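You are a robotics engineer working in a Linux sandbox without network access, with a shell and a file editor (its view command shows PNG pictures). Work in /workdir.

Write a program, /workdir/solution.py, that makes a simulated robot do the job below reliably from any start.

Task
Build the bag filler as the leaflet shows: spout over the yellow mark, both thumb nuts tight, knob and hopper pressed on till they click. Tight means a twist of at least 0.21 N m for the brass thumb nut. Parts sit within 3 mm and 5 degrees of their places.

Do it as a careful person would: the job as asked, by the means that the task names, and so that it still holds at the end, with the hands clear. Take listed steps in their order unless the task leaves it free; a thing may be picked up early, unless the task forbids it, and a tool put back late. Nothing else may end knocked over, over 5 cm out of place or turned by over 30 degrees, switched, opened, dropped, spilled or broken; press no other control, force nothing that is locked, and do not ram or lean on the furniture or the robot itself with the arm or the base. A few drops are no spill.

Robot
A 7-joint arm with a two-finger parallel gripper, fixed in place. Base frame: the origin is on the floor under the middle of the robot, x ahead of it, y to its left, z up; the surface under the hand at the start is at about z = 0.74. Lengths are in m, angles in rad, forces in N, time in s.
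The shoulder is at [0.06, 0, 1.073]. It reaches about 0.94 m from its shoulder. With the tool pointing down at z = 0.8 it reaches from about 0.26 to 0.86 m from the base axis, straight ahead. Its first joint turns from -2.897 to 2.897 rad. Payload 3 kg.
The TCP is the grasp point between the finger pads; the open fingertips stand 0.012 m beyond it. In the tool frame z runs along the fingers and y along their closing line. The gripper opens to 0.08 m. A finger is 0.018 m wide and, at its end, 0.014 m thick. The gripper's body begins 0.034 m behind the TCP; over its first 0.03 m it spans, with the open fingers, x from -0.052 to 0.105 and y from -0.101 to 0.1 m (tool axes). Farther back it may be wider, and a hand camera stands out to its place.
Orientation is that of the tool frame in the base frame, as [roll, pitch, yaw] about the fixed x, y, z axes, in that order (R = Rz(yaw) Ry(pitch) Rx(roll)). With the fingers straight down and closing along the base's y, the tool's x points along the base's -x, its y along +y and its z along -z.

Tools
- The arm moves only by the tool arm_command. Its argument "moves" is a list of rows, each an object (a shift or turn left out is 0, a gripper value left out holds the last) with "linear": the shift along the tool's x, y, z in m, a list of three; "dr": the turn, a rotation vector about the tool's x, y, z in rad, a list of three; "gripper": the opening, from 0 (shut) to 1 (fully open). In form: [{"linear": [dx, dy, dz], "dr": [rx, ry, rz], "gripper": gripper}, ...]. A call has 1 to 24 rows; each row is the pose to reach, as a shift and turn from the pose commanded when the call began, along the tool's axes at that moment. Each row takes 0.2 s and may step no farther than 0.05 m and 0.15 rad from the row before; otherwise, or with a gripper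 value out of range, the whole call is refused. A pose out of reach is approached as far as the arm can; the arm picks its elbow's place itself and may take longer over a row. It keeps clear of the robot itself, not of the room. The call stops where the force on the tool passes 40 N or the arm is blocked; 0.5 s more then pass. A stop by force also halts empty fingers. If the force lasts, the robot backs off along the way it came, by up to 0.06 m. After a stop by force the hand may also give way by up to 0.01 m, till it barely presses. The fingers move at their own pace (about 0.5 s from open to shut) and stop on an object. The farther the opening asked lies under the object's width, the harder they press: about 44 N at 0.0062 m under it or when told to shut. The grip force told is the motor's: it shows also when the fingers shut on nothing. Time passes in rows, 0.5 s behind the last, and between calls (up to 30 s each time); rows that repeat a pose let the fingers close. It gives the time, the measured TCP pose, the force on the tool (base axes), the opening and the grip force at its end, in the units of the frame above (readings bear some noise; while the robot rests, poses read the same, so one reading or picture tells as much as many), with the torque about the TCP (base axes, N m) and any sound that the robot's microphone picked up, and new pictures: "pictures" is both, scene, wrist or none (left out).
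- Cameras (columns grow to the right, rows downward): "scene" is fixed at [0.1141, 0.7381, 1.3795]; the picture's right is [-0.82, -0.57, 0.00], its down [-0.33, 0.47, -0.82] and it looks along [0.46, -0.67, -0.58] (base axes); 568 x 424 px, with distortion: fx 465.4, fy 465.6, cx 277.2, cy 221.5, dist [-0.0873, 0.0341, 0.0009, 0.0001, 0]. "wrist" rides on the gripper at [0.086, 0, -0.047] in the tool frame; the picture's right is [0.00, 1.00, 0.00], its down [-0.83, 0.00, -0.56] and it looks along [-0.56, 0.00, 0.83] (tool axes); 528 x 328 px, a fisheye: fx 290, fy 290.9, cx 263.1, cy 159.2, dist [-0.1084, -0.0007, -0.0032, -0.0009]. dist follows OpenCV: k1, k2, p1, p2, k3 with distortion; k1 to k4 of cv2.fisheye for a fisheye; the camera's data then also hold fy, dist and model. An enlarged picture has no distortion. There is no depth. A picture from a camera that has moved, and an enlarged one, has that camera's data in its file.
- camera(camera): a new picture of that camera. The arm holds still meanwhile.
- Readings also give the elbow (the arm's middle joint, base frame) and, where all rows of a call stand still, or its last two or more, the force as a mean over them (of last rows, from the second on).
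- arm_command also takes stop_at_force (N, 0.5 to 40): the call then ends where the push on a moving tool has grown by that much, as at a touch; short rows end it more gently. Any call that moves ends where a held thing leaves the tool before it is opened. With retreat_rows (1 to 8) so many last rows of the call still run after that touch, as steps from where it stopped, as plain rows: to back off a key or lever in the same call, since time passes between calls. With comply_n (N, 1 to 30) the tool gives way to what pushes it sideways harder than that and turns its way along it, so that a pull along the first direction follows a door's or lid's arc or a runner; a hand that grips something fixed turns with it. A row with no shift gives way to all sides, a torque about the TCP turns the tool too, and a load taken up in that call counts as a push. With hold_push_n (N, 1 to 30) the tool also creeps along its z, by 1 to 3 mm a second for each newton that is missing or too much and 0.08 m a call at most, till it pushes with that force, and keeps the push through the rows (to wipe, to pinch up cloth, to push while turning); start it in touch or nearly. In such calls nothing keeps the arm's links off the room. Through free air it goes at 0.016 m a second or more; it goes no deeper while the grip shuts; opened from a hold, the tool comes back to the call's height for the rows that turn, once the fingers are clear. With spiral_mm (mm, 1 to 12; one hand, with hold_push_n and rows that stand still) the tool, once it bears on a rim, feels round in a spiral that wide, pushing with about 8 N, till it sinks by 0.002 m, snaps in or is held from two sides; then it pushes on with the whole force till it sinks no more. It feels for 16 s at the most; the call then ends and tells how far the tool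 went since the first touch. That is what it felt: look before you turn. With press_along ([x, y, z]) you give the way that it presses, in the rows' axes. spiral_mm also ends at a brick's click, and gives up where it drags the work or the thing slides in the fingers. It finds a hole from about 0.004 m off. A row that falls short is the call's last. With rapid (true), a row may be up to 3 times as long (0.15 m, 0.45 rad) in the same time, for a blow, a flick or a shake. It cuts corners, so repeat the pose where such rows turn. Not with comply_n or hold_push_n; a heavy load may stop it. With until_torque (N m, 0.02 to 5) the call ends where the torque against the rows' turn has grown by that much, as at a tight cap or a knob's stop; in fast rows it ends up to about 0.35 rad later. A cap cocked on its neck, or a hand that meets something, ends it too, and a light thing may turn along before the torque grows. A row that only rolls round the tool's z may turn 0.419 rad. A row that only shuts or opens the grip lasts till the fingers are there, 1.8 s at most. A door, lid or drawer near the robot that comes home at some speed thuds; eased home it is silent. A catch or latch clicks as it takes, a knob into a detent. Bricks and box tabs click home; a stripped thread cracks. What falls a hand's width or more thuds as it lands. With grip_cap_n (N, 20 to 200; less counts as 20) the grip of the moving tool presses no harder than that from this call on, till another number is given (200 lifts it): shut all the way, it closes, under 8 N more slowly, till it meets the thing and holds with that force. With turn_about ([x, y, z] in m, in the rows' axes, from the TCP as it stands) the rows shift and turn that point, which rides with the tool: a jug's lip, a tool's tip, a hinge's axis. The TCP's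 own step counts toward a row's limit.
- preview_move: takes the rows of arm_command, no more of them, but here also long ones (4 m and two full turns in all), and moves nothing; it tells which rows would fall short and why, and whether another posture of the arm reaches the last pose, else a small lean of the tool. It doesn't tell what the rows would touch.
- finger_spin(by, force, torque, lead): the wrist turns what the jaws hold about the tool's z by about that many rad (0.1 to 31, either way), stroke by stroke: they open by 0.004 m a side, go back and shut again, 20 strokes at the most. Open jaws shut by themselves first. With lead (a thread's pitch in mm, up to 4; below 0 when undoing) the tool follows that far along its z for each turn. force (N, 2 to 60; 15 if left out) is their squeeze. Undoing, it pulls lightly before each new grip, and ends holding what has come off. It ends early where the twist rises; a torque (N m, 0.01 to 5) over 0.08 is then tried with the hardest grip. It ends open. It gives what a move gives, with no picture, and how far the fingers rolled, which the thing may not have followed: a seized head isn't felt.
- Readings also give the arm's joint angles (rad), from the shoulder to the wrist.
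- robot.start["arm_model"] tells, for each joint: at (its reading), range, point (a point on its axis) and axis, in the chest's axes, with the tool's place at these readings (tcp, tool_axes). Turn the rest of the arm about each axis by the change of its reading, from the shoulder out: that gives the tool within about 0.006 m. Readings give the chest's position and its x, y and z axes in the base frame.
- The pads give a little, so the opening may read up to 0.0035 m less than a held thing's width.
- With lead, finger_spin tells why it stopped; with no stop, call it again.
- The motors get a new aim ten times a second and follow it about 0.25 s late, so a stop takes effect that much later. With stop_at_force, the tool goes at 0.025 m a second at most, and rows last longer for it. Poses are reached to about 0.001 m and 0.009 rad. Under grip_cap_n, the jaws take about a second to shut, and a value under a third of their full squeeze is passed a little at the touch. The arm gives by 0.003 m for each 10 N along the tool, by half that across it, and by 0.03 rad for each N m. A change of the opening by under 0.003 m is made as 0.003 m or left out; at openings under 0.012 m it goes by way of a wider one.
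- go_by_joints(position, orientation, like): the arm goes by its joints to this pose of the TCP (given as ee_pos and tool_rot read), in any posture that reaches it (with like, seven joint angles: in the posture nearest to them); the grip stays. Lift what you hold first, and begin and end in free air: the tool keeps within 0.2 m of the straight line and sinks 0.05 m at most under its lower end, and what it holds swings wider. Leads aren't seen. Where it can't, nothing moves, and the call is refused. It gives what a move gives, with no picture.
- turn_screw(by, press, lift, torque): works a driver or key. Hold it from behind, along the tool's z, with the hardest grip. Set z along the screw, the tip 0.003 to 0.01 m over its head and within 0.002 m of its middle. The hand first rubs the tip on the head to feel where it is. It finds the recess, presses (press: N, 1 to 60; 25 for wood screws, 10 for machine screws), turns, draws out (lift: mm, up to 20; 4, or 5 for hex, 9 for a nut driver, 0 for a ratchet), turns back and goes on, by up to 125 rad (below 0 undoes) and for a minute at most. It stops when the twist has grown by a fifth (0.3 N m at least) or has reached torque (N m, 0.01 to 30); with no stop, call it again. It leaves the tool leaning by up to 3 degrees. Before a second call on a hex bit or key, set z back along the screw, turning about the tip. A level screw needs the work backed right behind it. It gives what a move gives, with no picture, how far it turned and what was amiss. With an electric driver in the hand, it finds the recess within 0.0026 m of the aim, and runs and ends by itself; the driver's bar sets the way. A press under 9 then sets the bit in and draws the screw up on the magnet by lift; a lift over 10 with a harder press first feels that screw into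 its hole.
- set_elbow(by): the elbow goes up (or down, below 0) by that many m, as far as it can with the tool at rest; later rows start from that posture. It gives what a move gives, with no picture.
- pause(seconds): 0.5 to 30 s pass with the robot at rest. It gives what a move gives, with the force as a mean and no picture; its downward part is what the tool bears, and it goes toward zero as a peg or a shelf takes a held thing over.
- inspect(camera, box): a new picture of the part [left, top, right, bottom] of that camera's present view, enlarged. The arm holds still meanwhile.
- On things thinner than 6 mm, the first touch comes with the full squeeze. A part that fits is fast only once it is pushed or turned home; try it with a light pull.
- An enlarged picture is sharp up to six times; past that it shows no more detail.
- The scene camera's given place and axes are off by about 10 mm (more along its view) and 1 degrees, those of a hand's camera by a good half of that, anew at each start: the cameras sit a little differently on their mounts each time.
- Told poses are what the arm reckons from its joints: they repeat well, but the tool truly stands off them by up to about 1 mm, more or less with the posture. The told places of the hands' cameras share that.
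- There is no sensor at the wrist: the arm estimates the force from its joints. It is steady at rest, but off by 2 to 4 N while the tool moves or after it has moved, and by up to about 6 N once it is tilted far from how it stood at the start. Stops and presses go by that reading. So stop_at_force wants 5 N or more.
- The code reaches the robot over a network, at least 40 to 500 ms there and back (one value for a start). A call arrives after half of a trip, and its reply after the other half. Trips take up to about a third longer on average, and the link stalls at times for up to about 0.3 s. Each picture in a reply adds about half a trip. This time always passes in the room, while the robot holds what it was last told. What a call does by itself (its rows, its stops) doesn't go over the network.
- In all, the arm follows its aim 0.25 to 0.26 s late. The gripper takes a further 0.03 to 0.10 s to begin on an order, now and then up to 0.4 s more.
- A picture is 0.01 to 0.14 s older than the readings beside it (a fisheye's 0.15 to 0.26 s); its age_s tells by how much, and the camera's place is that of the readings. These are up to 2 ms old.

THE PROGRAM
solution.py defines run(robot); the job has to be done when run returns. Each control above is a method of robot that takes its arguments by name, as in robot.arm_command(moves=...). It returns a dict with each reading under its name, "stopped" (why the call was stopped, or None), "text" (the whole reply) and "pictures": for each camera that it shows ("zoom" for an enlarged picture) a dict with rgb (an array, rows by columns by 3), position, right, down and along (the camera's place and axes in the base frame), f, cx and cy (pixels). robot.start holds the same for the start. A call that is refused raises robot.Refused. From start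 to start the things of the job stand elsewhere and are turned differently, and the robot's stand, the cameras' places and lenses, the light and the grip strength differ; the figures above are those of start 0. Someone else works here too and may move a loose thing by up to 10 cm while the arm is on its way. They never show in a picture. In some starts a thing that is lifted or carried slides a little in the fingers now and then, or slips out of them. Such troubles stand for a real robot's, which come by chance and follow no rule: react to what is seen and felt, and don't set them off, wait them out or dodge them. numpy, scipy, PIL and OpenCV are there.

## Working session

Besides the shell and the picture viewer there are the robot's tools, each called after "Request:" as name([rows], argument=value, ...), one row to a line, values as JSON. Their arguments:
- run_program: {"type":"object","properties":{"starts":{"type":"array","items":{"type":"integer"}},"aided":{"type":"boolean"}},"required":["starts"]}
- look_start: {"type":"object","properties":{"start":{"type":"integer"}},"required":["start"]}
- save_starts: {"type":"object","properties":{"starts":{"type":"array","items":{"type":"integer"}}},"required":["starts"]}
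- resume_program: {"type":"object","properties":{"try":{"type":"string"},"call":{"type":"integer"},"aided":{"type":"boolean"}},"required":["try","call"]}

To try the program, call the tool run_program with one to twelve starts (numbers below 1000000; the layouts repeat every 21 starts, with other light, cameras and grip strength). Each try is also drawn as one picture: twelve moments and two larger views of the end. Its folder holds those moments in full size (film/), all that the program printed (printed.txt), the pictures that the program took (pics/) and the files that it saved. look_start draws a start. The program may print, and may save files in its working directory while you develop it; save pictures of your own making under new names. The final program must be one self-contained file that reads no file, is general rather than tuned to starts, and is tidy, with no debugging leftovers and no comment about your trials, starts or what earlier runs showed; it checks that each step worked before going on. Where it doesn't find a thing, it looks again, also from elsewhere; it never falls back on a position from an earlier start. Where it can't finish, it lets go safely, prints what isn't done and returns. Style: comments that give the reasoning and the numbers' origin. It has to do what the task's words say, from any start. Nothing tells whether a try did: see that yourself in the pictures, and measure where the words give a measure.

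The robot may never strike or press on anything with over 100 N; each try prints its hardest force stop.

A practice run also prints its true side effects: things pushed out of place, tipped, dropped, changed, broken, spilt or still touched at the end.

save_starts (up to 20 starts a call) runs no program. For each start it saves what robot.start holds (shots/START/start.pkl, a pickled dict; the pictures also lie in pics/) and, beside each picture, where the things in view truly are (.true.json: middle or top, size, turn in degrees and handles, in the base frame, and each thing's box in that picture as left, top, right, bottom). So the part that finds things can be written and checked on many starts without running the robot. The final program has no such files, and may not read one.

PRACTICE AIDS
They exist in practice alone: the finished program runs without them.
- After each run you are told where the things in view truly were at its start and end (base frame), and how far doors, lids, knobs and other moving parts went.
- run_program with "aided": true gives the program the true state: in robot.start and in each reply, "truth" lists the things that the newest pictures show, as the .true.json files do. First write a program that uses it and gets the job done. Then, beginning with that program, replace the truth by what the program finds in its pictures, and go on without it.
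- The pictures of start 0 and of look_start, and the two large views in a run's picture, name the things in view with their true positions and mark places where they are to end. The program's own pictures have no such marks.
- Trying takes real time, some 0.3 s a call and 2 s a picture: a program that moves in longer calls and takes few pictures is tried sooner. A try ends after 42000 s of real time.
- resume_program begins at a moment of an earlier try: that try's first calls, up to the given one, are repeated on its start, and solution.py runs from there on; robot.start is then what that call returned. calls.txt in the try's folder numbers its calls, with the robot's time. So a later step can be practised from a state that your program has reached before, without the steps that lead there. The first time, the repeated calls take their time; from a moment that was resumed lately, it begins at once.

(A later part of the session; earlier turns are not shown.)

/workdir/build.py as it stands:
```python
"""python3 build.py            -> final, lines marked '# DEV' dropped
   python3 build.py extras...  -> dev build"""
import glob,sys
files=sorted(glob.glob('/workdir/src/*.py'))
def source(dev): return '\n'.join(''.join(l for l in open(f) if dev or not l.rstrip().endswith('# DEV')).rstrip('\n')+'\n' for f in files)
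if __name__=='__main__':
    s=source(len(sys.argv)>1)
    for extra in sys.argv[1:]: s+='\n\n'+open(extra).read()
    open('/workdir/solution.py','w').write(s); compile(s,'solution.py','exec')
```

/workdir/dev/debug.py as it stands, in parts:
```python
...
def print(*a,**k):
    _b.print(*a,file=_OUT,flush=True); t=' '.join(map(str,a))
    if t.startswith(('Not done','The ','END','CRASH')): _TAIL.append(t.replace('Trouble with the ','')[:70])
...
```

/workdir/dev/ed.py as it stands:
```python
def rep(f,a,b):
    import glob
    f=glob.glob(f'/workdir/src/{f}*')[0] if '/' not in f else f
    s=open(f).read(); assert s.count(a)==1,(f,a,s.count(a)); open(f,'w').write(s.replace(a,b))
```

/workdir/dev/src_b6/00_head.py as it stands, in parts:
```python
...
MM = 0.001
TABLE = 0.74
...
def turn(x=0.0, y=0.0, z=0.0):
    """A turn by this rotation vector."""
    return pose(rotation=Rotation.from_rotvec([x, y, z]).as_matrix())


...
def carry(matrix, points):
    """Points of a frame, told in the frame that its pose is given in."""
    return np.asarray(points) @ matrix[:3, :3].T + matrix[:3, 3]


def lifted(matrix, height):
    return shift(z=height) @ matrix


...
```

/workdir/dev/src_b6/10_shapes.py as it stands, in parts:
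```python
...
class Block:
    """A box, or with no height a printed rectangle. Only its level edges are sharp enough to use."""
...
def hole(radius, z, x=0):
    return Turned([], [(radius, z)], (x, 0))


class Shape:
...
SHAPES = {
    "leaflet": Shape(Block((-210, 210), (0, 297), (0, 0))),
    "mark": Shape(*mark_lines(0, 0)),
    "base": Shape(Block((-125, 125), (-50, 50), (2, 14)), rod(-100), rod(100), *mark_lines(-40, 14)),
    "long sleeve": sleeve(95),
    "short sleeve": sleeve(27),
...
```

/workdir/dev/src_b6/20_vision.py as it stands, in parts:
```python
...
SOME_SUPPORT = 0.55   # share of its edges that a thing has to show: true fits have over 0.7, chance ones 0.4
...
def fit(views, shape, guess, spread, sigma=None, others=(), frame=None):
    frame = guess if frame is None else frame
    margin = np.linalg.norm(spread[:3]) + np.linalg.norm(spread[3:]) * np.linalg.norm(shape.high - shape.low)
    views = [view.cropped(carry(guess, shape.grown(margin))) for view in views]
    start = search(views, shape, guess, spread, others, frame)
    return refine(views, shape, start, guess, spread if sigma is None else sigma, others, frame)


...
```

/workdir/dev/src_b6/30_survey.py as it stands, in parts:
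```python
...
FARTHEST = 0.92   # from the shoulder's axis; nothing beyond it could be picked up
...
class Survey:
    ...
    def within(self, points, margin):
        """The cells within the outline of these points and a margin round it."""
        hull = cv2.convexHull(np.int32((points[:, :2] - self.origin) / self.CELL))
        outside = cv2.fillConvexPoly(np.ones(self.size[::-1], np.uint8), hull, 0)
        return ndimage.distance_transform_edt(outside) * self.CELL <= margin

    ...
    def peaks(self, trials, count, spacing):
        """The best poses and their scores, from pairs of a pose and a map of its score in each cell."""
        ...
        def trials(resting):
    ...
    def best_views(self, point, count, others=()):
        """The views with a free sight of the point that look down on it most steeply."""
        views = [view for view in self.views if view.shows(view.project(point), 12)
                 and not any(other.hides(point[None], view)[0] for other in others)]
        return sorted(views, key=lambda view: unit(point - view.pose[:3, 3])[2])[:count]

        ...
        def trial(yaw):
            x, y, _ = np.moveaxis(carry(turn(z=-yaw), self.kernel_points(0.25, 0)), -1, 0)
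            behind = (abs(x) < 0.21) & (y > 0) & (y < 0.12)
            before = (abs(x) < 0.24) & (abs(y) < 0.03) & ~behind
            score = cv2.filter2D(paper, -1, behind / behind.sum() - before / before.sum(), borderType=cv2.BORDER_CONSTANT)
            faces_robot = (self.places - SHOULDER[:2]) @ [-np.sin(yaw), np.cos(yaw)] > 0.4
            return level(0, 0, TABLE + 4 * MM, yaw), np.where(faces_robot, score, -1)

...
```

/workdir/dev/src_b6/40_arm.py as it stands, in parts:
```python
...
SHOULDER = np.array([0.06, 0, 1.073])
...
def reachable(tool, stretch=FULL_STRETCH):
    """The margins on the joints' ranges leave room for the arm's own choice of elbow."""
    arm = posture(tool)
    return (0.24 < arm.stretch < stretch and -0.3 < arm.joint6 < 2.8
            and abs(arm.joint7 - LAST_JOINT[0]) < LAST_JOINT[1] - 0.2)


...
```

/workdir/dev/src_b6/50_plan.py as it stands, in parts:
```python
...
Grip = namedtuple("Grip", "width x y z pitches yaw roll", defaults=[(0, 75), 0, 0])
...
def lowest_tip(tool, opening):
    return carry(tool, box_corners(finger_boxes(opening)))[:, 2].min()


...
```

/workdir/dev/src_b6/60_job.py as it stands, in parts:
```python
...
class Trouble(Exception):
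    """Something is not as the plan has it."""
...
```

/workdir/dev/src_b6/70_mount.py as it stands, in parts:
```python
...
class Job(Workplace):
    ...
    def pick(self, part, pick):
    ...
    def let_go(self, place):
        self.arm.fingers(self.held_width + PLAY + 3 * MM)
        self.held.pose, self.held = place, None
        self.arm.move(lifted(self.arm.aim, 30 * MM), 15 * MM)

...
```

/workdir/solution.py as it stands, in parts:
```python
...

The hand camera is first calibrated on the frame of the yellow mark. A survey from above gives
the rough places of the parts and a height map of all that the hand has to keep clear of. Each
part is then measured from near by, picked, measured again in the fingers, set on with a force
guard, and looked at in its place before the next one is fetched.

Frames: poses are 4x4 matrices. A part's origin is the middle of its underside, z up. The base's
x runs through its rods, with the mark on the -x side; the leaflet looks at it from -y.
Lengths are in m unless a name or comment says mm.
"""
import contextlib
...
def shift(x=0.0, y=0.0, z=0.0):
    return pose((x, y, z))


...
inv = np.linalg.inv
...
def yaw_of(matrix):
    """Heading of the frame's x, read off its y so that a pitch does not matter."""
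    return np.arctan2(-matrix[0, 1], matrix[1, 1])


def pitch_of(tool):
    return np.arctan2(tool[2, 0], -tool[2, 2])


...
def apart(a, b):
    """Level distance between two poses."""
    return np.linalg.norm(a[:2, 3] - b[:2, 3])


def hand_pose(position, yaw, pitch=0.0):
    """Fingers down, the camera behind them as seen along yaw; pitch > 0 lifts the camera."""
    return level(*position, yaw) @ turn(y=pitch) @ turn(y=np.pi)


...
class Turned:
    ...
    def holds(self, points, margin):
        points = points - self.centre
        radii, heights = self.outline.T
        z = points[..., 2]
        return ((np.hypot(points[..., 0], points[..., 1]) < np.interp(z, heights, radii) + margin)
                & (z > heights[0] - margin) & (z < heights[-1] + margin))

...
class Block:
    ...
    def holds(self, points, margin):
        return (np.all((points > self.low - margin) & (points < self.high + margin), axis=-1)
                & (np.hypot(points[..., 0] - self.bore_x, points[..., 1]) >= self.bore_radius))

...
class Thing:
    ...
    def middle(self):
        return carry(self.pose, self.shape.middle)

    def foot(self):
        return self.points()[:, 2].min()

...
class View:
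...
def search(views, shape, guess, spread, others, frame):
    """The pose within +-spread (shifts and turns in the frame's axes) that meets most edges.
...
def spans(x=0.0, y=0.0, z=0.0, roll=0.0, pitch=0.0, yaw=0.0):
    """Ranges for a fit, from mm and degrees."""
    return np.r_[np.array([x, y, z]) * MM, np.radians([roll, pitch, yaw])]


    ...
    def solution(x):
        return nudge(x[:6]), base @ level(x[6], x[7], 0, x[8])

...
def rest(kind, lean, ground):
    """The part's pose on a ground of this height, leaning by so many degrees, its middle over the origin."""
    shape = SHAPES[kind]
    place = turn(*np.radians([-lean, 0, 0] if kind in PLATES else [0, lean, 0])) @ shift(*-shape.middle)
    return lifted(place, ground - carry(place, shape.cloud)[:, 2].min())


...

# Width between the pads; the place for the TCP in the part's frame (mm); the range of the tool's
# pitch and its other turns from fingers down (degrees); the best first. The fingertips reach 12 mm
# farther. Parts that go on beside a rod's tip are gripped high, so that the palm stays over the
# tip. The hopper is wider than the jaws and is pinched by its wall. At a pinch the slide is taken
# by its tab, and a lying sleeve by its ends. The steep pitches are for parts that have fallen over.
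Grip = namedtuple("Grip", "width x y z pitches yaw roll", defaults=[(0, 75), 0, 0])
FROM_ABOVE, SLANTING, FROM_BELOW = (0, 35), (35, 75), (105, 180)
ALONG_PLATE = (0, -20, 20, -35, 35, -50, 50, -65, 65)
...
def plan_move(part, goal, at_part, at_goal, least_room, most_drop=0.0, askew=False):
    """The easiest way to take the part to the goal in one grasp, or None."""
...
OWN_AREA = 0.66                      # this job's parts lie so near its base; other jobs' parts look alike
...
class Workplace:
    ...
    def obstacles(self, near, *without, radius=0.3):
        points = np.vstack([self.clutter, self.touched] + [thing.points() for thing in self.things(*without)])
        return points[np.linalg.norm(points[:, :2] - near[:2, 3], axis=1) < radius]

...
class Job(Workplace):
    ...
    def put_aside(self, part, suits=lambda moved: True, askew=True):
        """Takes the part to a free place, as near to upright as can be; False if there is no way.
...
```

```bash
cd /workdir && sed -n 300,524p src/70_mount.py; awk 'length>120{print FILENAME":"FNR": "length}' src/*.py
```

```text
            if attempt:
                self.find_host(host, plan.place)
            for _ in range(4):
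                self.travel(lifted(host.pose @ seat, step.entry + 20 * MM) @ self.grasp)
                if not self.follow_slide():
                    break
            if self.lower(host.pose @ seat @ self.grasp, step, plan.drop):
                return self.let_go(host.pose @ step.seat)
            above = (lifted(host.pose @ seat, step.entry + 20 * MM) @ self.grasp)[2, 3]
            self.arm.move(lifted(self.arm.aim, above - self.arm.aim[2, 3]), 10 * MM)
        raise Trouble(f"the {step.kind} does not go on")

    def sits(self, part, entry):
        """Looks whether the part is at its seat; a slanting sight shows its height.

        If it isn't, but has caught above it or beside it, it is given that pose.
        """
        seat = part.pose
        found, views = self.look_at(part, hand_pose((0, 0, 0), yaw_of(self.arm.aim), -0.3), 8, SEATED)
        if found is None:
            rise = min(entry, 40 * MM) / 2
            found, support = fit(views, part.shape, lifted(seat, rise), spans(12, 12, rise / MM + 4, 10, 10, 4),
                                 others=self.occluders(part, self.arm.pose))
            say("caught", as_six(inv(part.pose) @ found) * 1e3, support)  # DEV
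            if support < SOME_SUPPORT:
                self.lost = part
                raise Trouble(f"the {part.kind} is not on its seat")
        say("check", as_six(inv(part.pose) @ found) * 1e3)  # DEV
        if np.linalg.norm((found - seat)[:3, 3]) < SEATED and found[2, 2] > np.cos(0.07):
            return True
        part.pose = found
        return False

    def mounted(self, kind):
        return next(thing for thing in self.built if thing.kind == kind)

    def place(self, step):
        host = self.mounted(step.host)
        for _ in range(3):
            part, plan = self.prepare(step, host.pose @ step.seat)
            seat = inv(host.pose) @ plan.place @ inv(plan.pick.grasp)   # turned as suits the hand
            self.find_host(host, plan.place)
            self.pick(part, plan.pick)
            self.arm.clicked = False
            try:
                self.set_on(step, host, seat, plan)
            except Trouble:
                # What slips out right over its seat may well have dropped into it.
                if self.held or apart(self.lost.pose, host.pose @ step.seat) > 20 * MM:
                    raise
                part.pose = host.pose @ step.seat
            if self.sits(part, step.entry):
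                self.loose.remove(part)
                self.built.append(part)
                self.unfastened = step.sink > 0
                return
        raise Trouble(f"the {step.kind} keeps catching")

    # ----- Fastening -----

    def screw_down(self, nut, sink):
        """Runs the nut down in long strokes of the wrist, then tightens it.

        The least grip slips round a seated nut before the twist can do harm, so it serves for the
        quick strokes. The tightening is slow, at the full grip, and has to be felt twice running.
        """
        arm = self.arm
        middle = carry(nut.pose, [0, 0, 20 * MM - sink])   # the pads span the wheel all the way down
        half_stroke, opening = LAST_JOINT[1] - 0.4, GRIPS["nut"][0].width * MM + 2 * PLAY
        start = hand_pose(middle, azimuth(middle) - LAST_JOINT[0])
        arm.fingers(opening)
        self.travel(lifted(start, 25 * MM))
        arm.settle(lifted(start, 25 * MM))
        if not arm.probe(start, 5 * MM):
            raise Trouble("the fingers did not get round the nut")

        def turn_back(to):
            arm.roll(to - yaw_of(inv(start) @ arm.aim), 0.41, opening)

        def holds_against(twist):
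            turn_back(0)
            arm.fingers(0, grip_cap_n=200)
            return not arm.roll(0.9, 0.04, until_torque=twist) and "torque" in arm.reply["stopped"]

        needed = sink / THREAD_PITCH * np.pi / half_stroke
        tight = False
        for stroke in range(1, int(2 * needed)):
            turn_back(-half_stroke)
            free = arm.roll(2 * half_stroke, 0.41, 0, grip_cap_n=20, until_torque=0.3)
            say("stroke", stroke, (arm.pose - start)[:3, 3] * 1e3, arm.width * 1e3, arm.reply["force"], arm.reply["ft_torque"][2])  # DEV
            if arm.width < 25 * MM:
                break
            if stroke > needed - (0 if free else 2):
                # A weak grip may slip before the reading has grown by the whole margin.
                twist = TIGHT if stroke < needed + 4 else 0.3
                tight = holds_against(twist) and holds_against(twist)
                if tight:
                    break
        arm.fingers(opening)
        arm.move(lifted(arm.aim, 30 * MM), 15 * MM)
        if not tight:
            raise Trouble("the nut does not get tight")

    def hand_over(self, part, height, yaws, opening):
        """The easiest hand pose at this height on the part's axis."""
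        tools = [hand_pose(carry(part.pose, [0, 0, height]), yaw) for yaw in yaws]
        obstacles = self.obstacles(part.pose, part)
        if not any(map(reachable, tools)):
            raise Trouble(f"the {part.kind} is out of reach")
        return min(filter(reachable, tools), key=lambda tool: strain(tool, opening, obstacles)[0])

    def press_home(self, part):
        """Presses with the fingertips, shut on the knob and spread on the hopper's rim, till it clicks."""
        arm = self.arm
        opening = 73 * MM if part.kind == "hopper" else 0.0
        tool = self.hand_over(part, part.shape.height + 12 * MM, yaw_of(arm.aim) + np.arange(8) * np.pi / 4, opening)
        arm.fingers(opening, grip_cap_n=20)
        self.travel(lifted(tool, 15 * MM))
        arm.settle(lifted(tool, 15 * MM))
        arm.probe(tool, 3 * MM)
        # The arm gives like a spring of 2 to 3 N per mm, so each stage adds some 10 N, up to 45 N.
        for depth in np.arange(6, 23, 4) * MM:
            if arm.clicked or not arm.move(lifted(tool, -depth), 1.5 * MM, still=1):
                break
            say("press", (arm.pose - tool)[:3, 3] * 1e3, arm.reply["force"])  # DEV
        arm.move(lifted(tool, 20 * MM), 8 * MM)
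        if not arm.clicked:
            raise Trouble(f"the {part.kind} did not click")

    def centre_slide(self, knob):
        """The slide runs freely, so the knob may have drawn it along its rails as it went on.

        Knob and top plate are fitted in one view across the rails, which cancels the camera's
        errors. Jaws that shut along the rails, at the knob's proper place, draw the slide back.
        """
        arm, plate, grip = self.arm, self.mounted("top plate"), GRIPS["knob"][0]
        opening = grip.width * MM + 4 * PLAY
        tool = self.hand_over(knob, grip.z * MM, yaw_of(plate.pose) + np.radians([90, -90]), opening)
        for attempt, tolerance in enumerate((MM, MM, 1.5 * MM, SEATED)):
            self.travel(self.viewpoint(plate, tool))
            views = [self.picture_of(plate, 40 * MM)]
            (plate_seen, knob_seen), supports = zip(*(self.measure(thing, views, 10, 0) for thing in (plate, knob)))
            if min(supports) < SOME_SUPPORT:
                raise Trouble("the knob is not where it was")
            change = shift(*(knob_seen - knob.pose)[:3, 3])
            for thing in (knob, self.mounted("slide")):
                thing.pose = change @ thing.pose
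            off = (inv(plate_seen) @ knob_seen)[0, 3] - PIN[0]
            say("centre", off * 1e3, supports, change[:3, 3] * 1e3)  # DEV
            if abs(off) < tolerance:
                return
            # After a first pull the knob stands where the jaws were, so what is left is their error.
            tool = shift(*-off * plate.pose[:3, 0]) @ (tool if attempt else change @ tool)
            arm.fingers(opening)
            self.travel(lifted(tool, 30 * MM))
            arm.settle(lifted(tool, 30 * MM))
            if arm.probe(tool, 5 * MM):
                arm.fingers(0, grip_cap_n=20)
                say("drawn", arm.width * 1e3, arm.reply["force"], (arm.pose - tool)[:3, 3] * 1e3)  # DEV
                arm.fingers(opening)
            arm.move(lifted(tool, 30 * MM), 15 * MM)
        raise Trouble("the slide does not stay in the middle")

    def fasten(self, step):
        part = self.built[-1]
        part.pose = self.mounted(step.host).pose @ step.seat
        if part.kind == "nut":
            self.screw_down(part, step.sink)
        elif not self.arm.clicked:
            self.press_home(part)
        part.pose = lifted(part.pose, -step.sink)
        if part.kind == "nut" and not self.sits(part, step.sink):
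            raise Trouble("the nut has stuck before its seat")
        if part.kind == "knob":
            self.centre_slide(part)
        self.unfastened = False

    # ----- The whole -----

    def free_hand(self):
        """Lays what is held on the table, the way up that it was found, and lifts the hand clear."""
        if self.held:
            pick = Pick(0, self.arm.aim, self.grasp, self.held_width, 0)
            self.arm.move(lifted(self.arm.aim, 20 * MM), 10 * MM)
            for place in self.free_places(self.held, self.resting):
                plan = best_place(self.held.kind, pick, place @ self.resting, self.obstacles(place), 0.02)
                if plan:
                    self.travel(lifted(plan.place, 40 * MM))
                    self.arm.probe(lifted(plan.place, plan.drop or -MM), 3 * MM)
                    self.let_go(place @ self.resting)
                    break
        self.travel(drawn_in(lifted(self.arm.aim, max(0, SURVEY_HEIGHT - self.arm.aim[2, 3]))))

    def steps_left(self):
        return STEPS[max(len(self.built) - 1 - self.unfastened, 0):]

    def build(self):
        """After any trouble the whole workplace is looked over anew."""
        troubles, unsure = 0, True
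        while self.steps_left() and troubles < ATTEMPTS:
            step = self.steps_left()[0]
            try:
                if unsure:
                    self.free_hand()
                    self.look_round()
                    unsure = False
                if not self.unfastened:
                    self.place(step)
                if self.unfastened:
                    self.fasten(step)
                troubles, self.least_room, self.touched = 0, LEAST_ROOM, self.touched[:0]
            except (Trouble, self.arm.robot.Refused) as trouble:
                print(f"Trouble with the {step.kind}: {trouble}.")
                troubles, unsure = troubles + 1, not isinstance(trouble, WrongWayUp)


def run(robot):
    job = Job(robot)
    job.build()
    try:
        job.free_hand()
    except (Trouble, robot.Refused) as trouble:
        print(f"The hand could not be put out of the way: {trouble}.")
    left = [step.kind for step in job.steps_left()]
    print(f"Not done: {', '.join(left)}." if left else "The bag filler is built.")
src/10_shapes.py:162: 126
src/30_survey.py:75: 122
src/30_survey.py:185: 122
src/30_survey.py:191: 129
src/30_survey.py:219: 128
src/30_survey.py:231: 132
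src/50_plan.py:16: 124
src/50_plan.py:126: 123
src/50_plan.py:161: 121
src/60_job.py:116: 122
src/60_job.py:134: 123
src/60_job.py:137: 123
src/70_mount.py:35: 121
src/70_mount.py:107: 127
src/70_mount.py:146: 130
src/70_mount.py:162: 123
src/70_mount.py:178: 123
src/70_mount.py:184: 182
src/70_mount.py:248: 216
src/70_mount.py:389: 137
```

```bash
cd /workdir && cat > /tmp/e1.py <<'EOF'
import sys; sys.path.insert(0,'/workdir/dev')
from ed import rep
# --- safety
rep('50', '''        tool, drop = goal @ same @ pick.grasp, 0.0
        while drop <= most_drop and reachable(lifted(tool, drop)) and lowest_tip(tool, pick.width) > TABLE:
''', '''        tool = goal @ same @ pick.grasp
        drop = max(0.0, TABLE - lowest_tip(tool, pick.width))
        while drop <= most_drop and reachable(lifted(tool, drop)):
''')
rep('70', '''                    self.let_go(place @ self.resting)
                    break
''', '''                    self.let_go(place @ self.resting)
                    break
            else:
                raise Trouble(f"there is no place to put the {self.held.kind} down")
''')
# --- long lines
rep('10', '''    "slide": Shape(Block((-69, 69), (-22, 22), (0, 26)), Block((12.4, 39.4), (-55.4, -21), (8, 18), False), hole(16, 26, -20),
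''', '''    "slide": Shape(Block((-69, 69), (-22, 22), (0, 26)), Block((12.4, 39.4), (-55.4, -21), (8, 18), False),
                   hole(16, 26, -20),
''')
rep('30', '''        self.on_table = self.within(self.bare, 70 * MM) & (np.linalg.norm(self.places - SHOULDER[:2], axis=-1) < FARTHEST)
''', '''        in_reach = np.linalg.norm(self.places - SHOULDER[:2], axis=-1) < FARTHEST
        self.on_table = self.within(self.bare, 70 * MM) & in_reach
''')
rep('30', '''            score = cv2.filter2D(paper, -1, behind / behind.sum() - before / before.sum(), borderType=cv2.BORDER_CONSTANT)
''', '''            kernel = behind / behind.sum() - before / before.sum()
            score = cv2.filter2D(paper, -1, kernel, borderType=cv2.BORDER_CONSTANT)
''')
rep('30', '''            place, support = fit(self.best_views(carry(foot, [0, 0.015, 0.026]), 4), SHAPES["leaflet"], foot @ turn(x=np.pi / 3),
''', '''            views = self.best_views(carry(foot, [0, 0.015, 0.026]), 4)
            place, support = fit(views, SHAPES["leaflet"], foot @ turn(x=np.pi / 3),
''')
rep('30', '''            shared, whole = (cv2.blur(a, (5, 5)) for a in (sums * sums - squares, (count - 1) * (squares + count * 0.006 ** 2)))
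''', '''            shared = cv2.blur(sums * sums - squares, (5, 5))
            whole = cv2.blur((count - 1) * (squares + count * 0.006 ** 2), (5, 5))
''')
rep('30', '''        witnesses = sum(np.isfinite(cKDTree(cloud).query(points, distance_upper_bound=4 * MM)[0]) for cloud in clouds if len(cloud))
''', '''        witnesses = sum(np.isfinite(cKDTree(cloud).query(points, distance_upper_bound=4 * MM)[0])
                        for cloud in clouds if len(cloud))
''')
rep('30', '''    def peaks(self, trials, count, spacing):''', '''    def peaks(self, score_maps, count, spacing):''')
rep('30', '''        for place, scores in trials:''', '''        for place, scores in score_maps:''')
rep('30', '''        def trials(resting):''', '''        def score_maps(resting):''')
rep('30', '''itertools.chain(*map(trials, rests))''', '''itertools.chain(*map(score_maps, rests))''')
rep('30', '''        def trial(yaw):''', '''        def score_map(yaw):''')
rep('30', '''map(trial, np.radians''', '''map(score_map, np.radians''')
rep('30', '''    tries = [(None, SOME_SUPPORT)]''', '''    fits = [(None, SOME_SUPPORT)]''')
rep('30', '''            tries.append(fit(''', '''            fits.append(fit(''')
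rep('30', '''max(tries, key''', '''max(fits, key''')
rep('50', '''Grip(20, 0, 0, 13.5, (75, 90)), Grip(27, 0, 0, 13.5, roll=90)],
''', '''Grip(20, 0, 0, 13.5, (75, 90)),
                     Grip(27, 0, 0, 13.5, roll=90)],
''')
rep('50', '''    for share, yaw, pitch, rise in itertools.product((0, -1, 1) if length.max() > 35 * MM else (0,), np.arange(0, 360, 15),
                                                     (0, -15, 15, -25, 30, -35, 45), (0, 7 * MM)):
''', '''    shares, pitches = (0, -1, 1) if length.max() > 35 * MM else (0,), (0, -15, 15, -25, 30, -35, 45)
    for share, yaw, pitch, rise in itertools.product(shares, np.arange(0, 360, 15), pitches, (0, 7 * MM)):
''')
rep('50', '''        for (twist, stand_off), pitch in itertools.product(((0, 18), (90, 34), (180, 18), (270, 34)), (0, -0.3, 0.3)):
''', '''        for (twist, stand_off), pitch in itertools.product(((0, 18), (90, 34), (180, 18), (270, 34)), (0, -0.3, 0.3)):
''')
rep('50', '''                    options.append((max(costs) + abs(pitch) + 20 * (outward - min(free[-1], 0.1)), start, stations[-1]))
''', '''                    cost = max(costs) + abs(pitch) + 20 * (outward - min(free[-1], 0.1))
                    options.append((cost, start, stations[-1]))
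''') 
EOF
python3 /tmp/e1.py; awk 'length>120 && !/# DEV$/{print FILENAME":"FNR": "length": "$0}' src/*.py
```

```text
src/50_plan.py:162: 121:         if (min(free) < min(free[0], 10 * MM) - MM or cv2.pointPolygonTest(table, (middle + way)[:2].tolist(), False) < 0
src/60_job.py:116: 122:         if self.held and (self.arm.width < 0.6 * self.held_width - 0.5 * MM or "left the tool" in self.arm.reply["text"]):
src/60_job.py:134: 123:         for twist, pitch, aside, farther in itertools.product(np.arange(-3, 5) * np.pi / 4, (pitch_of(like), -0.3, 0, 0.4),
src/60_job.py:137: 123:             options.append((0.15 * abs(twist) + 0.5 * abs(pitch - pitch_of(like)) + 0.3 * abs(aside) + 0.3 * (farther - 1),
src/70_mount.py:35: 121:             other, rival = fit(views, part.shape, part.pose, spans(across, 1, along, pitch=along, yaw=twist), frame=tool)
src/70_mount.py:146: 130:                 if free > 25 * MM and apart(place, self.built[0].pose) < OWN_AREA - 0.1 and bare.query(ground)[0].max() < 15 * MM:
src/70_mount.py:162: 123:             if thing is not part and part.shape.holds(carry(inv(part.pose), [*thing.middle()[:2], thing.foot() - 5 * MM])):
src/70_mount.py:178: 123:                     plan = plan_move(part, place @ rest(kind, lean + short, TABLE), obstacles, self.obstacles(place, part),
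```

```bash
cd /workdir && cat > /tmp/e2.py <<'EOF'
import sys; sys.path.insert(0,'/workdir/dev')
from ed import rep
rep('50', '''        if (min(free) < min(free[0], 10 * MM) - MM or cv2.pointPolygonTest(table, (middle + way)[:2].tolist(), False) < 0
''', '''        off_table = cv2.pointPolygonTest(table, (middle + way)[:2].tolist(), False) < 0
        if (min(free) < min(free[0], 10 * MM) - MM or off_table
''')
rep('60', '''        if self.held and (self.arm.width < 0.6 * self.held_width - 0.5 * MM or "left the tool" in self.arm.reply["text"]):
''', '''        empty = self.arm.width < 0.6 * self.held_width - 0.5 * MM or "left the tool" in self.arm.reply["text"]
        if self.held and empty:
''')
rep('60', '''        for twist, pitch, aside, farther in itertools.product(np.arange(-3, 5) * np.pi / 4, (pitch_of(like), -0.3, 0, 0.4),
                                                              (0, -0.7, 0.7), (1, 1.35)):
''', '''        twists, pitches = np.arange(-3, 5) * np.pi / 4, (pitch_of(like), -0.3, 0, 0.4)
        for twist, pitch, aside, farther in itertools.product(twists, pitches, (0, -0.7, 0.7), (1, 1.35)):
''')
rep('60', '''            options.append((0.15 * abs(twist) + 0.5 * abs(pitch - pitch_of(like)) + 0.3 * abs(aside) + 0.3 * (farther - 1),
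                            hand_pose(thing.middle(), yaw_of(like) + twist, pitch) @ shift(*-sight)))
''', '''            cost = 0.15 * abs(twist) + 0.5 * abs(pitch - pitch_of(like)) + 0.3 * abs(aside) + 0.3 * (farther - 1)
            options.append((cost, hand_pose(thing.middle(), yaw_of(like) + twist, pitch) @ shift(*-sight)))
''')
rep('70', '''            other, rival = fit(views, part.shape, part.pose, spans(across, 1, along, pitch=along, yaw=twist), frame=tool)
''', '''            spread = spans(across, 1, along, pitch=along, yaw=twist)
            other, rival = fit(views, part.shape, part.pose, spread, frame=tool)
''')
rep('70', '''                if free > 25 * MM and apart(place, self.built[0].pose) < OWN_AREA - 0.1 and bare.query(ground)[0].max() < 15 * MM:
''', '''                near_base = apart(place, self.built[0].pose) < OWN_AREA - 0.1
                if free > 25 * MM and near_base and bare.query(ground)[0].max() < 15 * MM:
''')
rep('70', '''            if thing is not part and part.shape.holds(carry(inv(part.pose), [*thing.middle()[:2], thing.foot() - 5 * MM])):
                if not self.put_aside(thing):
                    raise Trouble(f"the {thing.kind} stands on the {part.kind}")
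''', '''            under_foot = carry(inv(part.pose), [*thing.middle()[:2], thing.foot() - 5 * MM])
            if thing is not part and part.shape.holds(under_foot) and not self.put_aside(thing):
                raise Trouble(f"the {thing.kind} stands on the {part.kind}")
''')
rep('70', '''                    plan = plan_move(part, place @ rest(kind, lean + short, TABLE), obstacles, self.obstacles(place, part),
                                     self.least_room, askew=askew and kind != "long sleeve" and now < 45)
''', '''                    goal = place @ rest(kind, lean + short, TABLE)
                    plan = plan_move(part, goal, obstacles, self.obstacles(place, part), self.least_room,
                                     askew=askew and kind != "long sleeve" and now < 45)
''')
rep('00', '''The hand camera is first calibrated on the frame of the yellow mark. A survey from above gives
the rough places of the parts and a height map of all that the hand has to keep clear of. Each
part is then measured from near by, picked, measured again in the fingers, set on with a force
guard, and looked at in its place before the next one is fetched.
''', '''The hand camera is first calibrated on the frame of the yellow mark. A survey from above gives
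the rough places of the parts and a height map of all that the hand has to keep clear of. Each
part is then measured from near by, picked, measured again in the fingers, set on with a force
guard, and looked at in its place before the next one is fetched. The nuts are turned till the
twist is felt; knob and hopper are pressed till the click is heard.

Whatever fails a check raises Trouble. The hand is then freed, the table is surveyed anew, and
the step is taken up again; a part that has fallen over is stood up first.
''')
rep('50', '''# Width between the pads; the place for the TCP in the part's frame (mm); the range of the tool's
# pitch and its other turns from fingers down (degrees); the best first. The fingertips reach 12 mm
# farther. Parts that go on beside a rod's tip are gripped high, so that the palm stays over the
# tip. The hopper is wider than the jaws and is pinched by its wall. At a pinch the slide is taken
# by its tab, and a lying sleeve by its ends. The steep pitches are for parts that have fallen over.
''', '''# Width between the pads; the place for the TCP in the part's frame (mm); the range of the tool's
# pitch and its other turns from fingers down (degrees); the best first. The fingertips reach 12 mm
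# farther. Parts that go on beside a rod's tip are gripped high, so that the palm stays over the
# tip. The spout sinks into the bed, so only the fingertips hold its flange. The hopper is wider
# than the jaws and is pinched by its wall. Where room is short the slide is taken by its tab, and
# a lying sleeve by its ends. The steep pitches are for parts that have fallen over.
''')
EOF
python3 /tmp/e2.py; awk 'length>120 && !/# DEV$/{print FILENAME":"FNR": "length": "$0}' src/*.py; python3 build.py; cat > /tmp/lint.py <<'EOF'
import ast,re,collections
src=open('/workdir/solution.py').read()
t=ast.parse(src)
words=collections.Counter()
for n in ast.walk(t):
    if isinstance(n,ast.Name) and isinstance(n.ctx,ast.Load): words[n.id]+=1
    if isinstance(n,ast.Attribute) and isinstance(n.ctx,ast.Load): words[n.attr]+=1
for n in ast.walk(t):
    if isinstance(n,(ast.FunctionDef,ast.ClassDef)) and not words[n.name] and not n.name.startswith('__'): print('unused def',n.name)
    if isinstance(n,ast.Name) and isinstance(n.ctx,ast.Store) and not words[n.id] and n.id!='_': print('unused name',n.id,n.lineno)
    if isinstance(n,ast.Attribute) and isinstance(n.ctx,ast.Store) and not words[n.attr]: print('unused attr',n.attr,n.lineno)
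    if isinstance(n,(ast.Import,ast.ImportFrom)):
        for a in n.names:
            if not words[a.asname or a.name]: print('unused import',a.name)
# local unused / args unused
for f in ast.walk(t):
    if isinstance(f,ast.FunctionDef):
        loads={n.id for n in ast.walk(f) if isinstance(n,ast.Name) and isinstance(n.ctx,ast.Load)}
        for n in ast.walk(f):
            if isinstance(n,ast.Name) and isinstance(n.ctx,ast.Store) and n.id not in loads and n.id!='_': print('local unused',f.name,n.id,n.lineno)
        for a in f.args.args+f.args.kwonlyargs:
            if a.arg not in loads and a.arg!='self': print('arg unused',f.name,a.arg)
# undefined globals
import builtins,symtable
st=symtable.symtable(src,'s','exec')
G={s.get_name() for s in st.get_symbols() if s.is_assigned() or s.is_imported() or s.is_namespace()}
def walk(tb):
    for s in tb.get_symbols():
        if s.is_global() and s.get_name() not in G and not hasattr(builtins,s.get_name()): print('undefined',tb.get_name(),s.get_name())
    for c in tb.get_children(): walk(c)
walk(st)
L=src.split('\n')
for i,l in enumerate(L):
    if l.startswith('# -----') and not L[i-1].startswith('#') and (L[i-1] or L[i-2] or not L[i-3]): print('blank lines before section',i+1,repr(L[i-3:i]))
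    if re.match(r'(def|class) ',l) and (L[i-1] or L[i-2]) and not L[i-2].startswith('#'): print('blank before def',i+1)
    if l!=l.rstrip(): print('trailing',i+1)
    if re.search(r'trial|start \d|layout|earlier run|debug|DEV|say\(',l,re.I): print('word',i+1,l)
EOF
python3 /tmp/lint.py; cat dev/t_mock.py | head -80
```

```text
unused def run
arg unused edges eye
exec(open("/workdir/dev/lib.py").read())
import os,resource
VERB=os.environ.get('V')
def say(*a):
    if a[0]=='plan': OUT.append(f"{JOB.steps_left()[0].kind[:3]}{a[2][0]+.01:.0f}/{a[2][1]+.01:.0f}"+(f"d{a[3]:.0f}" if a[3] else '')+(f"(c{a[1]:.1f} {np.round(a[5])} a{a[6]:.0f})" if a[1]>2.9 or a[6] else ''))
    if a[0]=='aside': OUT.append(f"ASIDE-{a[1][:3]}{np.round(a[3])}")
CUR=[None,0]; OUT=[]
class R:
    Refused=ZeroDivisionError
    def __init__(s,st): s.start=st; s.T=pose(st['ee_pos'],Rotation.from_euler('xyz',st['tool_rot']).as_matrix()); s.w=.08; s.n=0; s.t=0; s.worst=(1,None); s.far=0; s.low=[]; s.lr=(1,'')
    def arm_command(s,moves,**k):
        assert 1<=len(moves)<=24,len(moves); T0=s.T; s.n+=1; s.t+=.2*len(moves)+.8
        for m in moves:
            T=T0@nudge(np.r_[m.get('linear',[0,0,0]),m.get('dr',[0,0,0])]); d=as_six(inv(s.T)@T)
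            assert np.linalg.norm(d[:3])<=.05 and (np.linalg.norm(d[3:])<=.15 or (np.linalg.norm(d[3:5])<1e-6 and abs(d[5])<.419)),d
            s.T=T; p=posture(T); s.far=max(s.far,p.stretch); assert abs(p.joint7-LAST_JOINT[0])<LAST_JOINT[1]-.1,p.joint7
            if 'gripper' in m: s.w=max(m['gripper']*.08,CUR[1]-MM if m['gripper']==0 else 0)
            g=body_gap(T,JOB.obstacles(T))
            if JOB.held and len(moves)>6 and not k and np.linalg.norm(d[:2] if abs(T[2,2])>.99 else (T[:3,:3]@d[:3])[:2])>.005: s.low.append(carry(T@inv(JOB.grasp),JOB.held.shape.cloud)[:,2].min()-TABLE); s.lr=min(s.lr,(round(JOB.room(T),3),CUR[0]))
            if g<s.worst[0]: s.worst=(round(g,4),CUR[0])
        stop='torque' if k.get('until_torque',0)>=.4 else None
        return dict({'joint angles':[0]*7},ee_pos=s.T[:3,3],tool_rot=Rotation.from_matrix(s.T[:3,:3]).as_euler('xyz'),width=s.w,stopped=stop,text='heard: snap' if s.w<.027 and len(moves)==4 or s.w>.07 else '',force=[0,0,0],ft_torque=[0,0,0],gripper_force=44,clock=s.t)
OFF=[]
def fit(views,shape,guess,*a,**k):
    if shape is SHAPES['knob'] and abs(a[0][0]-.01)<1e-9 and a[0][2]==0:
        pl_=JOB.mounted('top plate').pose; off=OFF.pop(0) if OFF else 0; OUT.append(f"view{np.round(inv(pl_)[:3,:3]@(JOB.arm.pose@JOB.arm.mount)[:3,2],1)}")
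        return pl_@shift(PIN[0]+off,PIN[1],-.009),.9
    return guess,.9
_real_pic=Arm.picture
for s in map(int,sys.argv[1:]):
    w=pickle.load(open(f'/workdir/dev/w{s}.pkl','rb')); T=[Thing(*t) for t in w['things']]; cl,bare=w['clutter'],w['bare']
    def look(self): self.surveys+=1; self.built=self.built or [t for t in T if t.kind=='base']; self.loose=[t for t in T if t not in self.built]; self.clutter,self.bare=cl,bare
    Workplace.look_round=look; Arm.picture=lambda s,b:None
    if 'pk' not in globals(): pk=Job.pick; pl=Job.place
    def pick(self,part,plan): CUR[:]=part.kind,plan.width; pk(self,part,plan)
    def place(self,step): CUR[0]=step.kind; pl(self,step)
    Job.pick=pick; Job.place=place; OUT.clear(); OFF[:]=[.004,-.002]; t0=time.time()
    r=R(pickle.load(open(f'/workdir/shots/{s%21}/start.pkl','rb'))); JOB=Job(r); JOB.build()
    print(s,' '.join(OUT),'| left',len(JOB.steps_left()),'calls',r.n,'sim',round(r.t),'gap',r.worst[0],r.worst[1],'carry',len(r.low),np.histogram(r.low,[0,.06,.1,.15,1])[0],r.lr,'far',round(r.far,3),'cpu',round(time.time()-t0),'MB',resource.getrusage(0).ru_maxrss//1024,flush=True)
```

```bash
cd /workdir && export OMP_NUM_THREADS=1 && (timeout 550 python3 dev/t_mock.py 22 23 24 25 26 27 > /tmp/a.txt 2>&1 & timeout 550 python3 dev/t_mock.py 28 31 33 35 37 39 > /tmp/b.txt 2>&1; wait); cat /tmp/a.txt /tmp/b.txt | cut -c1-400; cat dev/t_findslide.py; cat dev/t_fall.py | head -40; ls runs | tail -14
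```

```text
22 lon0/0d36(c3.1 [ 0.  0. 93.] a0) lon0/0d36(c3.1 [-0.  0. 93.] a0) bed20/20(c3.0 [20.  0. 16.] a0) spo30/30d13(c3.0 [ 0.  0. 46.] a0) sho0/0 sho0/0 sli10/10 top25/25(c3.7 [-65.   0.  16.] a5) nut-5/-5 nut-15/-15 kno0/0 view[-0.   0.6 -0.8] view[-0.   0.6 -0.8] view[-0.   0.6 -0.8] hop0/0 lid0/0 | left 0 calls 269 sim 641 gap 0.0023 slide carry 172 [ 12  15  27 118] (np.float64(0.018), 'hopper') 
23 lon0/0d36(c3.3 [ 0. -0. 93.] a0) lon0/0d36(c3.1 [ 0.  0. 93.] a0) bed0/0 spo30/30d13(c3.0 [-0.  0. 46.] a0) sho0/0 sho-5/-5 sli0/0 top0/0 nut0/0 nut5/5 kno-5/-5 view[ 0.   0.6 -0.8] view[ 0.   0.6 -0.8] view[ 0.   0.6 -0.8] hop0/0 lid0/0 | left 0 calls 265 sim 630 gap 0.003 long sleeve carry 195 [ 22  14  28 131] (np.float64(0.018), 'bed') far 0.707 cpu 75 MB 105
24 lon0/0d36(c3.1 [ 0. -0. 93.] a0) lon0/0d36(c3.1 [ 0.  0. 93.] a0) bed0/0 spo-30/-30d13(c2.9 [ 0.  0. 46.] a0) sho0/0 sho0/0 sli0/0 top0/0 nut-10/-10 nut0/0 kno0/0 view[-0.  -0.6 -0.8] view[-0.  -0.6 -0.8] view[-0.  -0.6 -0.8] hop0/0 lid0/0 | left 0 calls 267 sim 638 gap 0.003 long sleeve carry 201 [ 47  26  21 107] (np.float64(0.018), 'bed') far 0.694 cpu 69 MB 105
25 lon0/0d36(c3.1 [ 0. -0. 93.] a0) lon0/0d36(c3.1 [-0.  0. 93.] a0) bed20/20(c3.9 [20.  0. 16.] a0) spo-30/-30d13(c3.0 [ 0. -0. 46.] a0) sho-5/-5 sho-10/-10 ASIDE-hop[-0. -0. -0.] sli-5/-5 top0/0 nut0/0 nut-5/-5 kno0/0 view[-0.   0.6 -0.8] view[-0.   0.6 -0.8] view[-0.   0.6 -0.8] hop0/0 lid0/0 | left 0 calls 282 sim 656 gap 0.0028 bed carry 208 [ 27  17  31 133] (np.float64(0.018), 'hopper') far
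26 lon0/0d36(c3.1 [-0.  0. 93.] a0) lon0/0d36(c3.1 [-0.  0. 93.] a0) bed10/10d25(c4.5 [65. -0. 15.] a0) spo-30/-30d13(c3.0 [-0.  0. 46.] a0) sho-5/-5 sho-15/75(c4.3 [ 5.  0. 22.] a0) sli0/0(c1.1 [-30.  -0.  27.] a5) top0/0 nut-10/-10 nut-5/-5 kno-15/-15 view[ 0.   0.6 -0.8] view[ 0.   0.6 -0.8] view[ 0.   0.6 -0.8] hop0/0 lid0/0 | left 0 calls 265 sim 629 gap 0.0026 bed carry 184 [ 11  14  24 135]
27 lon-10/-10d36(c3.8 [-0.  0. 93.] a0) lon0/0d36(c3.1 [-0.  0. 93.] a0) bed0/0 spo-30/-30d13(c3.0 [ 0.  0. 46.] a0) sho0/0 sho40/40 sli5/5 top20/20 nut0/0 nut5/5 kno-5/-5 view[ 0.   0.6 -0.8] view[ 0.   0.6 -0.8] view[ 0.   0.6 -0.8] hop0/0 lid0/0 | left 0 calls 267 sim 636 gap 0.0029 long sleeve carry 195 [ 13  12  30 140] (np.float64(0.018), 'bed') far 0.709 cpu 77 MB 107
28 lon0/0d36(c3.1 [-0.  0. 93.] a0) lon0/0d36(c3.1 [ 0.  0. 93.] a0) bed15/15 spo35/35d13(c3.0 [ 0.  0. 46.] a0) sho0/0 sho0/0 sli10/10 top0/0 nut-5/-5 nut0/0 kno-10/-10 view[-0.   0.6 -0.8] view[-0.   0.6 -0.8] view[-0.   0.6 -0.8] hop0/0 lid0/0 | left 0 calls 270 sim 638 gap 0.003 long sleeve carry 196 [ 11  16  26 143] (np.float64(0.018), 'bed') far 0.678 cpu 89 MB 105
31 lon0/0d36(c3.1 [ 0. -0. 93.] a0) lon0/0d36(c3.1 [-0.  0. 93.] a0) bed0/0 spo-30/-30d13(c3.0 [-0.  0. 46.] a0) sho-5/-5 ASIDE-top[10.  0. 10.] ASIDE-sho[30. -0. 15.] sho35/-55 sli5/5 top0/0 nut-5/-5 nut-10/-10 kno0/0 view[-0.   0.6 -0.8] view[-0.   0.6 -0.8] view[-0.   0.6 -0.8] hop0/0 lid0/0 | left 0 calls 295 sim 686 gap 0.003 long sleeve carry 224 [ 19  34  27 144] (np.float64(0.018), 'bed') 
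33 lon-15/-15d35(c4.2 [ 0.  0. 93.] a0) lon0/0d36(c3.1 [ 0.  0. 93.] a0) bed5/5 spo-30/-30d13(c3.0 [ 0. -0. 46.] a0) sho-30/-30 sho-10/-10 sli10/10 top0/0 nut-5/-5 nut-5/-5 kno-5/-5 view[-0.   0.6 -0.8] view[-0.   0.6 -0.8] view[-0.   0.6 -0.8] hop0/0 lid0/0 | left 0 calls 265 sim 622 gap 0.0026 long sleeve carry 180 [ 11  15  29 125] (np.float64(0.018), 'long sleeve') far 0.714 cpu 69 MB 106
35 lon-10/-10d36(c3.9 [-0. -0. 93.] a0) lon-5/-5d36(c3.6 [ 0. -0. 93.] a0) bed5/5d11(c3.3 [ 0.  0. 14.] a-5) spo-30/-30d13(c3.0 [ 0.  0. 46.] a0) sho0/0 sho0/0 sli0/0 top0/0 nut-10/-10 nut0/0 kno-10/-10 view[-0.   0.6 -0.8] view[-0.   0.6 -0.8] view[-0.   0.6 -0.8] hop-10/-10 lid0/0 | left 0 calls 267 sim 622 gap 0.0029 long sleeve carry 183 [  9  17  23 134] (np.float64(0.018), 'bed') far 0.714 c
37 lon0/0d36(c3.2 [ 0. -0. 93.] a0) lon-10/-10d36(c4.0 [ 0. -0. 93.] a0) bed0/0 spo30/30d13(c3.0 [ 0.  0. 46.] a0) sho0/0 sho0/0 sli10/10 top15/15 nut5/5 nut5/5 kno0/0 view[ 0.  -0.6 -0.8] view[ 0.  -0.6 -0.8] view[ 0.  -0.6 -0.8] hop0/0 lid0/0 | left 0 calls 267 sim 642 gap 0.0029 long sleeve carry 207 [ 15  21  37 134] (np.float64(0.018), 'bed') far 0.714 cpu 73 MB 106
39 lon-5/-5d36(c3.5 [ 0. -0. 93.] a0) lon0/0d36(c3.1 [-0. -0. 93.] a0) bed0/0d20(c3.0 [35.  0. 14.] a0) spo30/30d13(c3.0 [-0.  0. 46.] a0) sho0/0 sho0/0 sli0/0 top0/0 nut-5/-5 ASIDE-nut[-15.   8. -15.] nut0/0 kno0/0 view[ 0.   0.6 -0.8] view[ 0.   0.6 -0.8] view[ 0.   0.6 -0.8] hop0/0 lid0/0 | left 0 calls 275 sim 642 gap 0.003 long sleeve carry 212 [ 28  21  30 133] (np.float64(0.018), 'bed') far
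exec(open("/workdir/dev/lib.py").read())
for r in sys.argv[1:]:
    vs=load_survey(r,0); st=pickle.load(open(f'/workdir/runs/{r}/states.pkl','rb')); st=st[min(st)]
    sv=Survey(vs); built=[Thing(*t) for t in st['built']]; known=built+[Thing(*t) for t in st['loose'] if t[0] in ('bed','top plate')]
    for b in st['boards']: sv.on_table&=~sv.within(Thing(*b).points(),0)
    sv.on_table&=sv.within(built[0].middle()[None],OWN_AREA)
    out=[]
    for cut in ((19,17) if r.endswith(('62','66')) else (17,)):
        LOOKS['slide']=LOOKS['slide']._replace(cut=cut)
        ps=find_parts(sv,'slide',1,known,built,lambda p:0)
        out.append(f'cut {cut}: '+' '.join(f'{np.round(p.middle()*1e3)} {np.degrees(yaw_of(p.pose)):.0f} r{RANKS[p]:.2f}' for p in ps))
    print(r,' | '.join(out),flush=True)
src=open('/workdir/dev/t_mock.py').read().split("for s in map")[0]; exec(src)
def say(*a):
    if a[0]=='plan': OUT.append(f"PLAN{a[2][0]+.01:.0f}/{a[2][1]+.01:.0f}")
    if a[0]=='rough': OUT.append(f'ROUGH p{a[1]:.0f} w{a[2]:.0f}')
    if a[0]=='aside': OUT.append(f"A-{a[1][:3]}({a[4]:.0f}>{a[5]}+{a[6]} p{a[3][0]:.0f}/{a[3][2]:.0f})")
Arm.picture=lambda s,b:None
pk=Job.pick
def pick(self,part,plan): CUR[:]=part.kind,plan.width; pk(self,part,plan)
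Job.pick=pick
rng=np.random.default_rng(int(sys.argv[1]))
cases=[(i,l) for i,st in enumerate(STEPS) if i not in(1,5,9) and (len(sys.argv)<4 or st.kind in sys.argv[3:]) for l in LOOKS[st.kind].leans[1:]]
for rep in range(int(sys.argv[2])):
  for i,lean in cases:
    s=rng.choice([22,23,24,25,26,27,28,31,33,35,37,39]); w=pickle.load(open(f'/workdir/dev/w{s}.pkl','rb')); T=[Thing(*t) for t in w['things']]
    r=R(pickle.load(open(f'/workdir/shots/{s%21}/start.pkl','rb'))); JOB=j=Job(r); j.clutter,j.bare=w['clutter'],w['bare']; j.surveys=1
    j.built=T[:1]; j.loose=T[1:]
    for st in STEPS[:i]:
        p=[t for t in j.loose if t.kind==st.kind][0]; j.loose.remove(p); p.pose=j.mounted(st.host).pose@st.seat; j.built.append(p)
    st=STEPS[i]; ps=[t for t in j.loose if t.kind==st.kind]; p=ps[0]
    for q in ps[1:]: j.loose.remove(q)
    a,b=p.middle()[:2],j.built[0].pose[:2,3]
    while True:
        xy=a+(b-a)*rng.uniform(0.3,1)+rng.normal(0,.03,2); P=level(*xy,0,rng.uniform(0,6.3))@rest(st.kind,lean,TABLE)
        if cKDTree(j.obstacles(P,p)).query(Thing(p.kind,P).points())[0].min()>.008: break
    p.pose=P; OUT.clear(); t0=time.time()
    for att in range(3):
        try:
            if att: j.free_hand()
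            j.place(st); res='ok'; break
        except Trouble as e: res=str(e); OUT.append('T:'+res[-12:])
    print(s,st.kind,lean,f"r{np.linalg.norm(xy-[.06,0]):.2f} b{np.linalg.norm(xy-b):.2f}",' '.join(OUT),res,'gap',r.worst[0],'cpu',round(time.time()-t0),flush=True)
022_start80
022_start81
023_start100
023_start101
023_start102
023_start83
023_start87
023_start90
023_start92
023_start95
023_start96
023_start97
023_start98
023_start99
```

```bash
cd /workdir && export OMP_NUM_THREADS=1 && (timeout 500 python3 dev/t_findslide.py 023_start100 023_start83 023_start92 > /tmp/a.txt 2>&1 & timeout 500 python3 dev/t_fall.py 5 1 nut knob hopper > /tmp/b.txt 2>&1; wait); cat /tmp/a.txt /tmp/b.txt | cut -c1-260; cat dev/t_surv2.py | head -30
```

```text
023_start100 cut 17: [397. 420. 756.] 39 r1.47
023_start83 cut 17: [527. -46. 756.] 21 r1.55
023_start92 cut 17: [ 643. -105.  756.] 2 r1.51
33 nut 90 r0.76 b0.17 ROUGH p15 w18 T:o be gripped A-nut(90>0+20 p45/-25) PLAN0/0 ok gap 0.0036 cpu 14
35 nut 180 r0.74 b0.09 A-nut(180>180+0 p-10/-10) A-nut(180>90+20 p45/-25) A-nut(90>0+20 p45/-25) PLAN0/0 ok gap 0.0036 cpu 84
28 knob 78 r0.69 b0.21 A-kno(78>78+0 p-7/-7) A-kno(78>0+10 p43/-25) PLAN0/0 ok gap 0.0058 cpu 10
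24 hopper 63 r0.52 b0.19 A-hop(63>0+0 p53/-10) PLAN0/0 ok gap 0.0222 cpu 3
23 hopper 180 r0.68 b0.29 A-hop(180>63+10 p-50/57) A-hop(63>0+0 p53/-10) PLAN0/0 ok gap 0.0046 cpu 30
exec(open("/workdir/dev/lib.py").read())
RANKS={}
def whole(vs,base,built=None,kinds=None,penalty=lambda p:0):
    S=Survey(vs); built=built or [Thing('base',base)]; boards=S.leaflets(); loose=[]
    for kind in filter(GRIPS.get,LOOKS):
        n=sum(st.kind==kind for st in STEPS[len(built)-1:])
        if n and (not kinds or kind in kinds): loose+=find_parts(S,kind,n,loose+built,built,penalty)
    return S,boards,loose
def compare(loose,T):
    o=[]
    for t in T:
        if t.kind=='base': continue
        c=[(np.linalg.norm((p.middle()-t.middle())),k) for k,p in enumerate(loose) if p.kind==t.kind]
        if not c: o.append('MISS-'+t.kind[:3]); continue
        d,k=min(c); p=loose[k]
        if d>.0035 or RANKS[p]<1.3 or abs(p.lean()-t.lean())>2: o.append(f"{t.kind[:3]} d{d*1e3:.0f} r{RANKS[p]:.2f} l{p.lean():.0f}")
    return o
if __name__=='__main__':
  for a in sys.argv[1:]:
    t0=time.time(); s=int(a)
    if s>20:
        run=f'014_start{s}'; vs=load_survey(run,0); st=pickle.load(open(f'/workdir/runs/{run}/states.pkl','rb')); base=st[min(st)]['built'][0][1]
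    else: vs,base=survey_views(s)
    S,boards,loose=whole(vs,base); t1=time.time(); cl=S.clutter(loose+boards+[Thing('base',base)])
    print(s,len(boards),len(cl),compare(loose,true_things(s%21)),round(t1-t0),round(time.time()-t1),flush=True)
    pickle.dump(dict(things=[('base',base)]+[(t.kind,t.pose) for t in loose],clutter=np.vstack([cl]+[b.points() for b in boards]),bare=S.bare),open(f'/workdir/dev/w{s}.pkl','wb'))
```

```bash
cd /workdir && python3 build.py && python3 /tmp/lint.py; awk 'length>120' solution.py | wc -l; wc -l solution.py; diff -r dev/src_b6 src | grep -c '^[<>]'
```

```text
unused def run
arg unused edges eye
0
2117 solution.py
95
```

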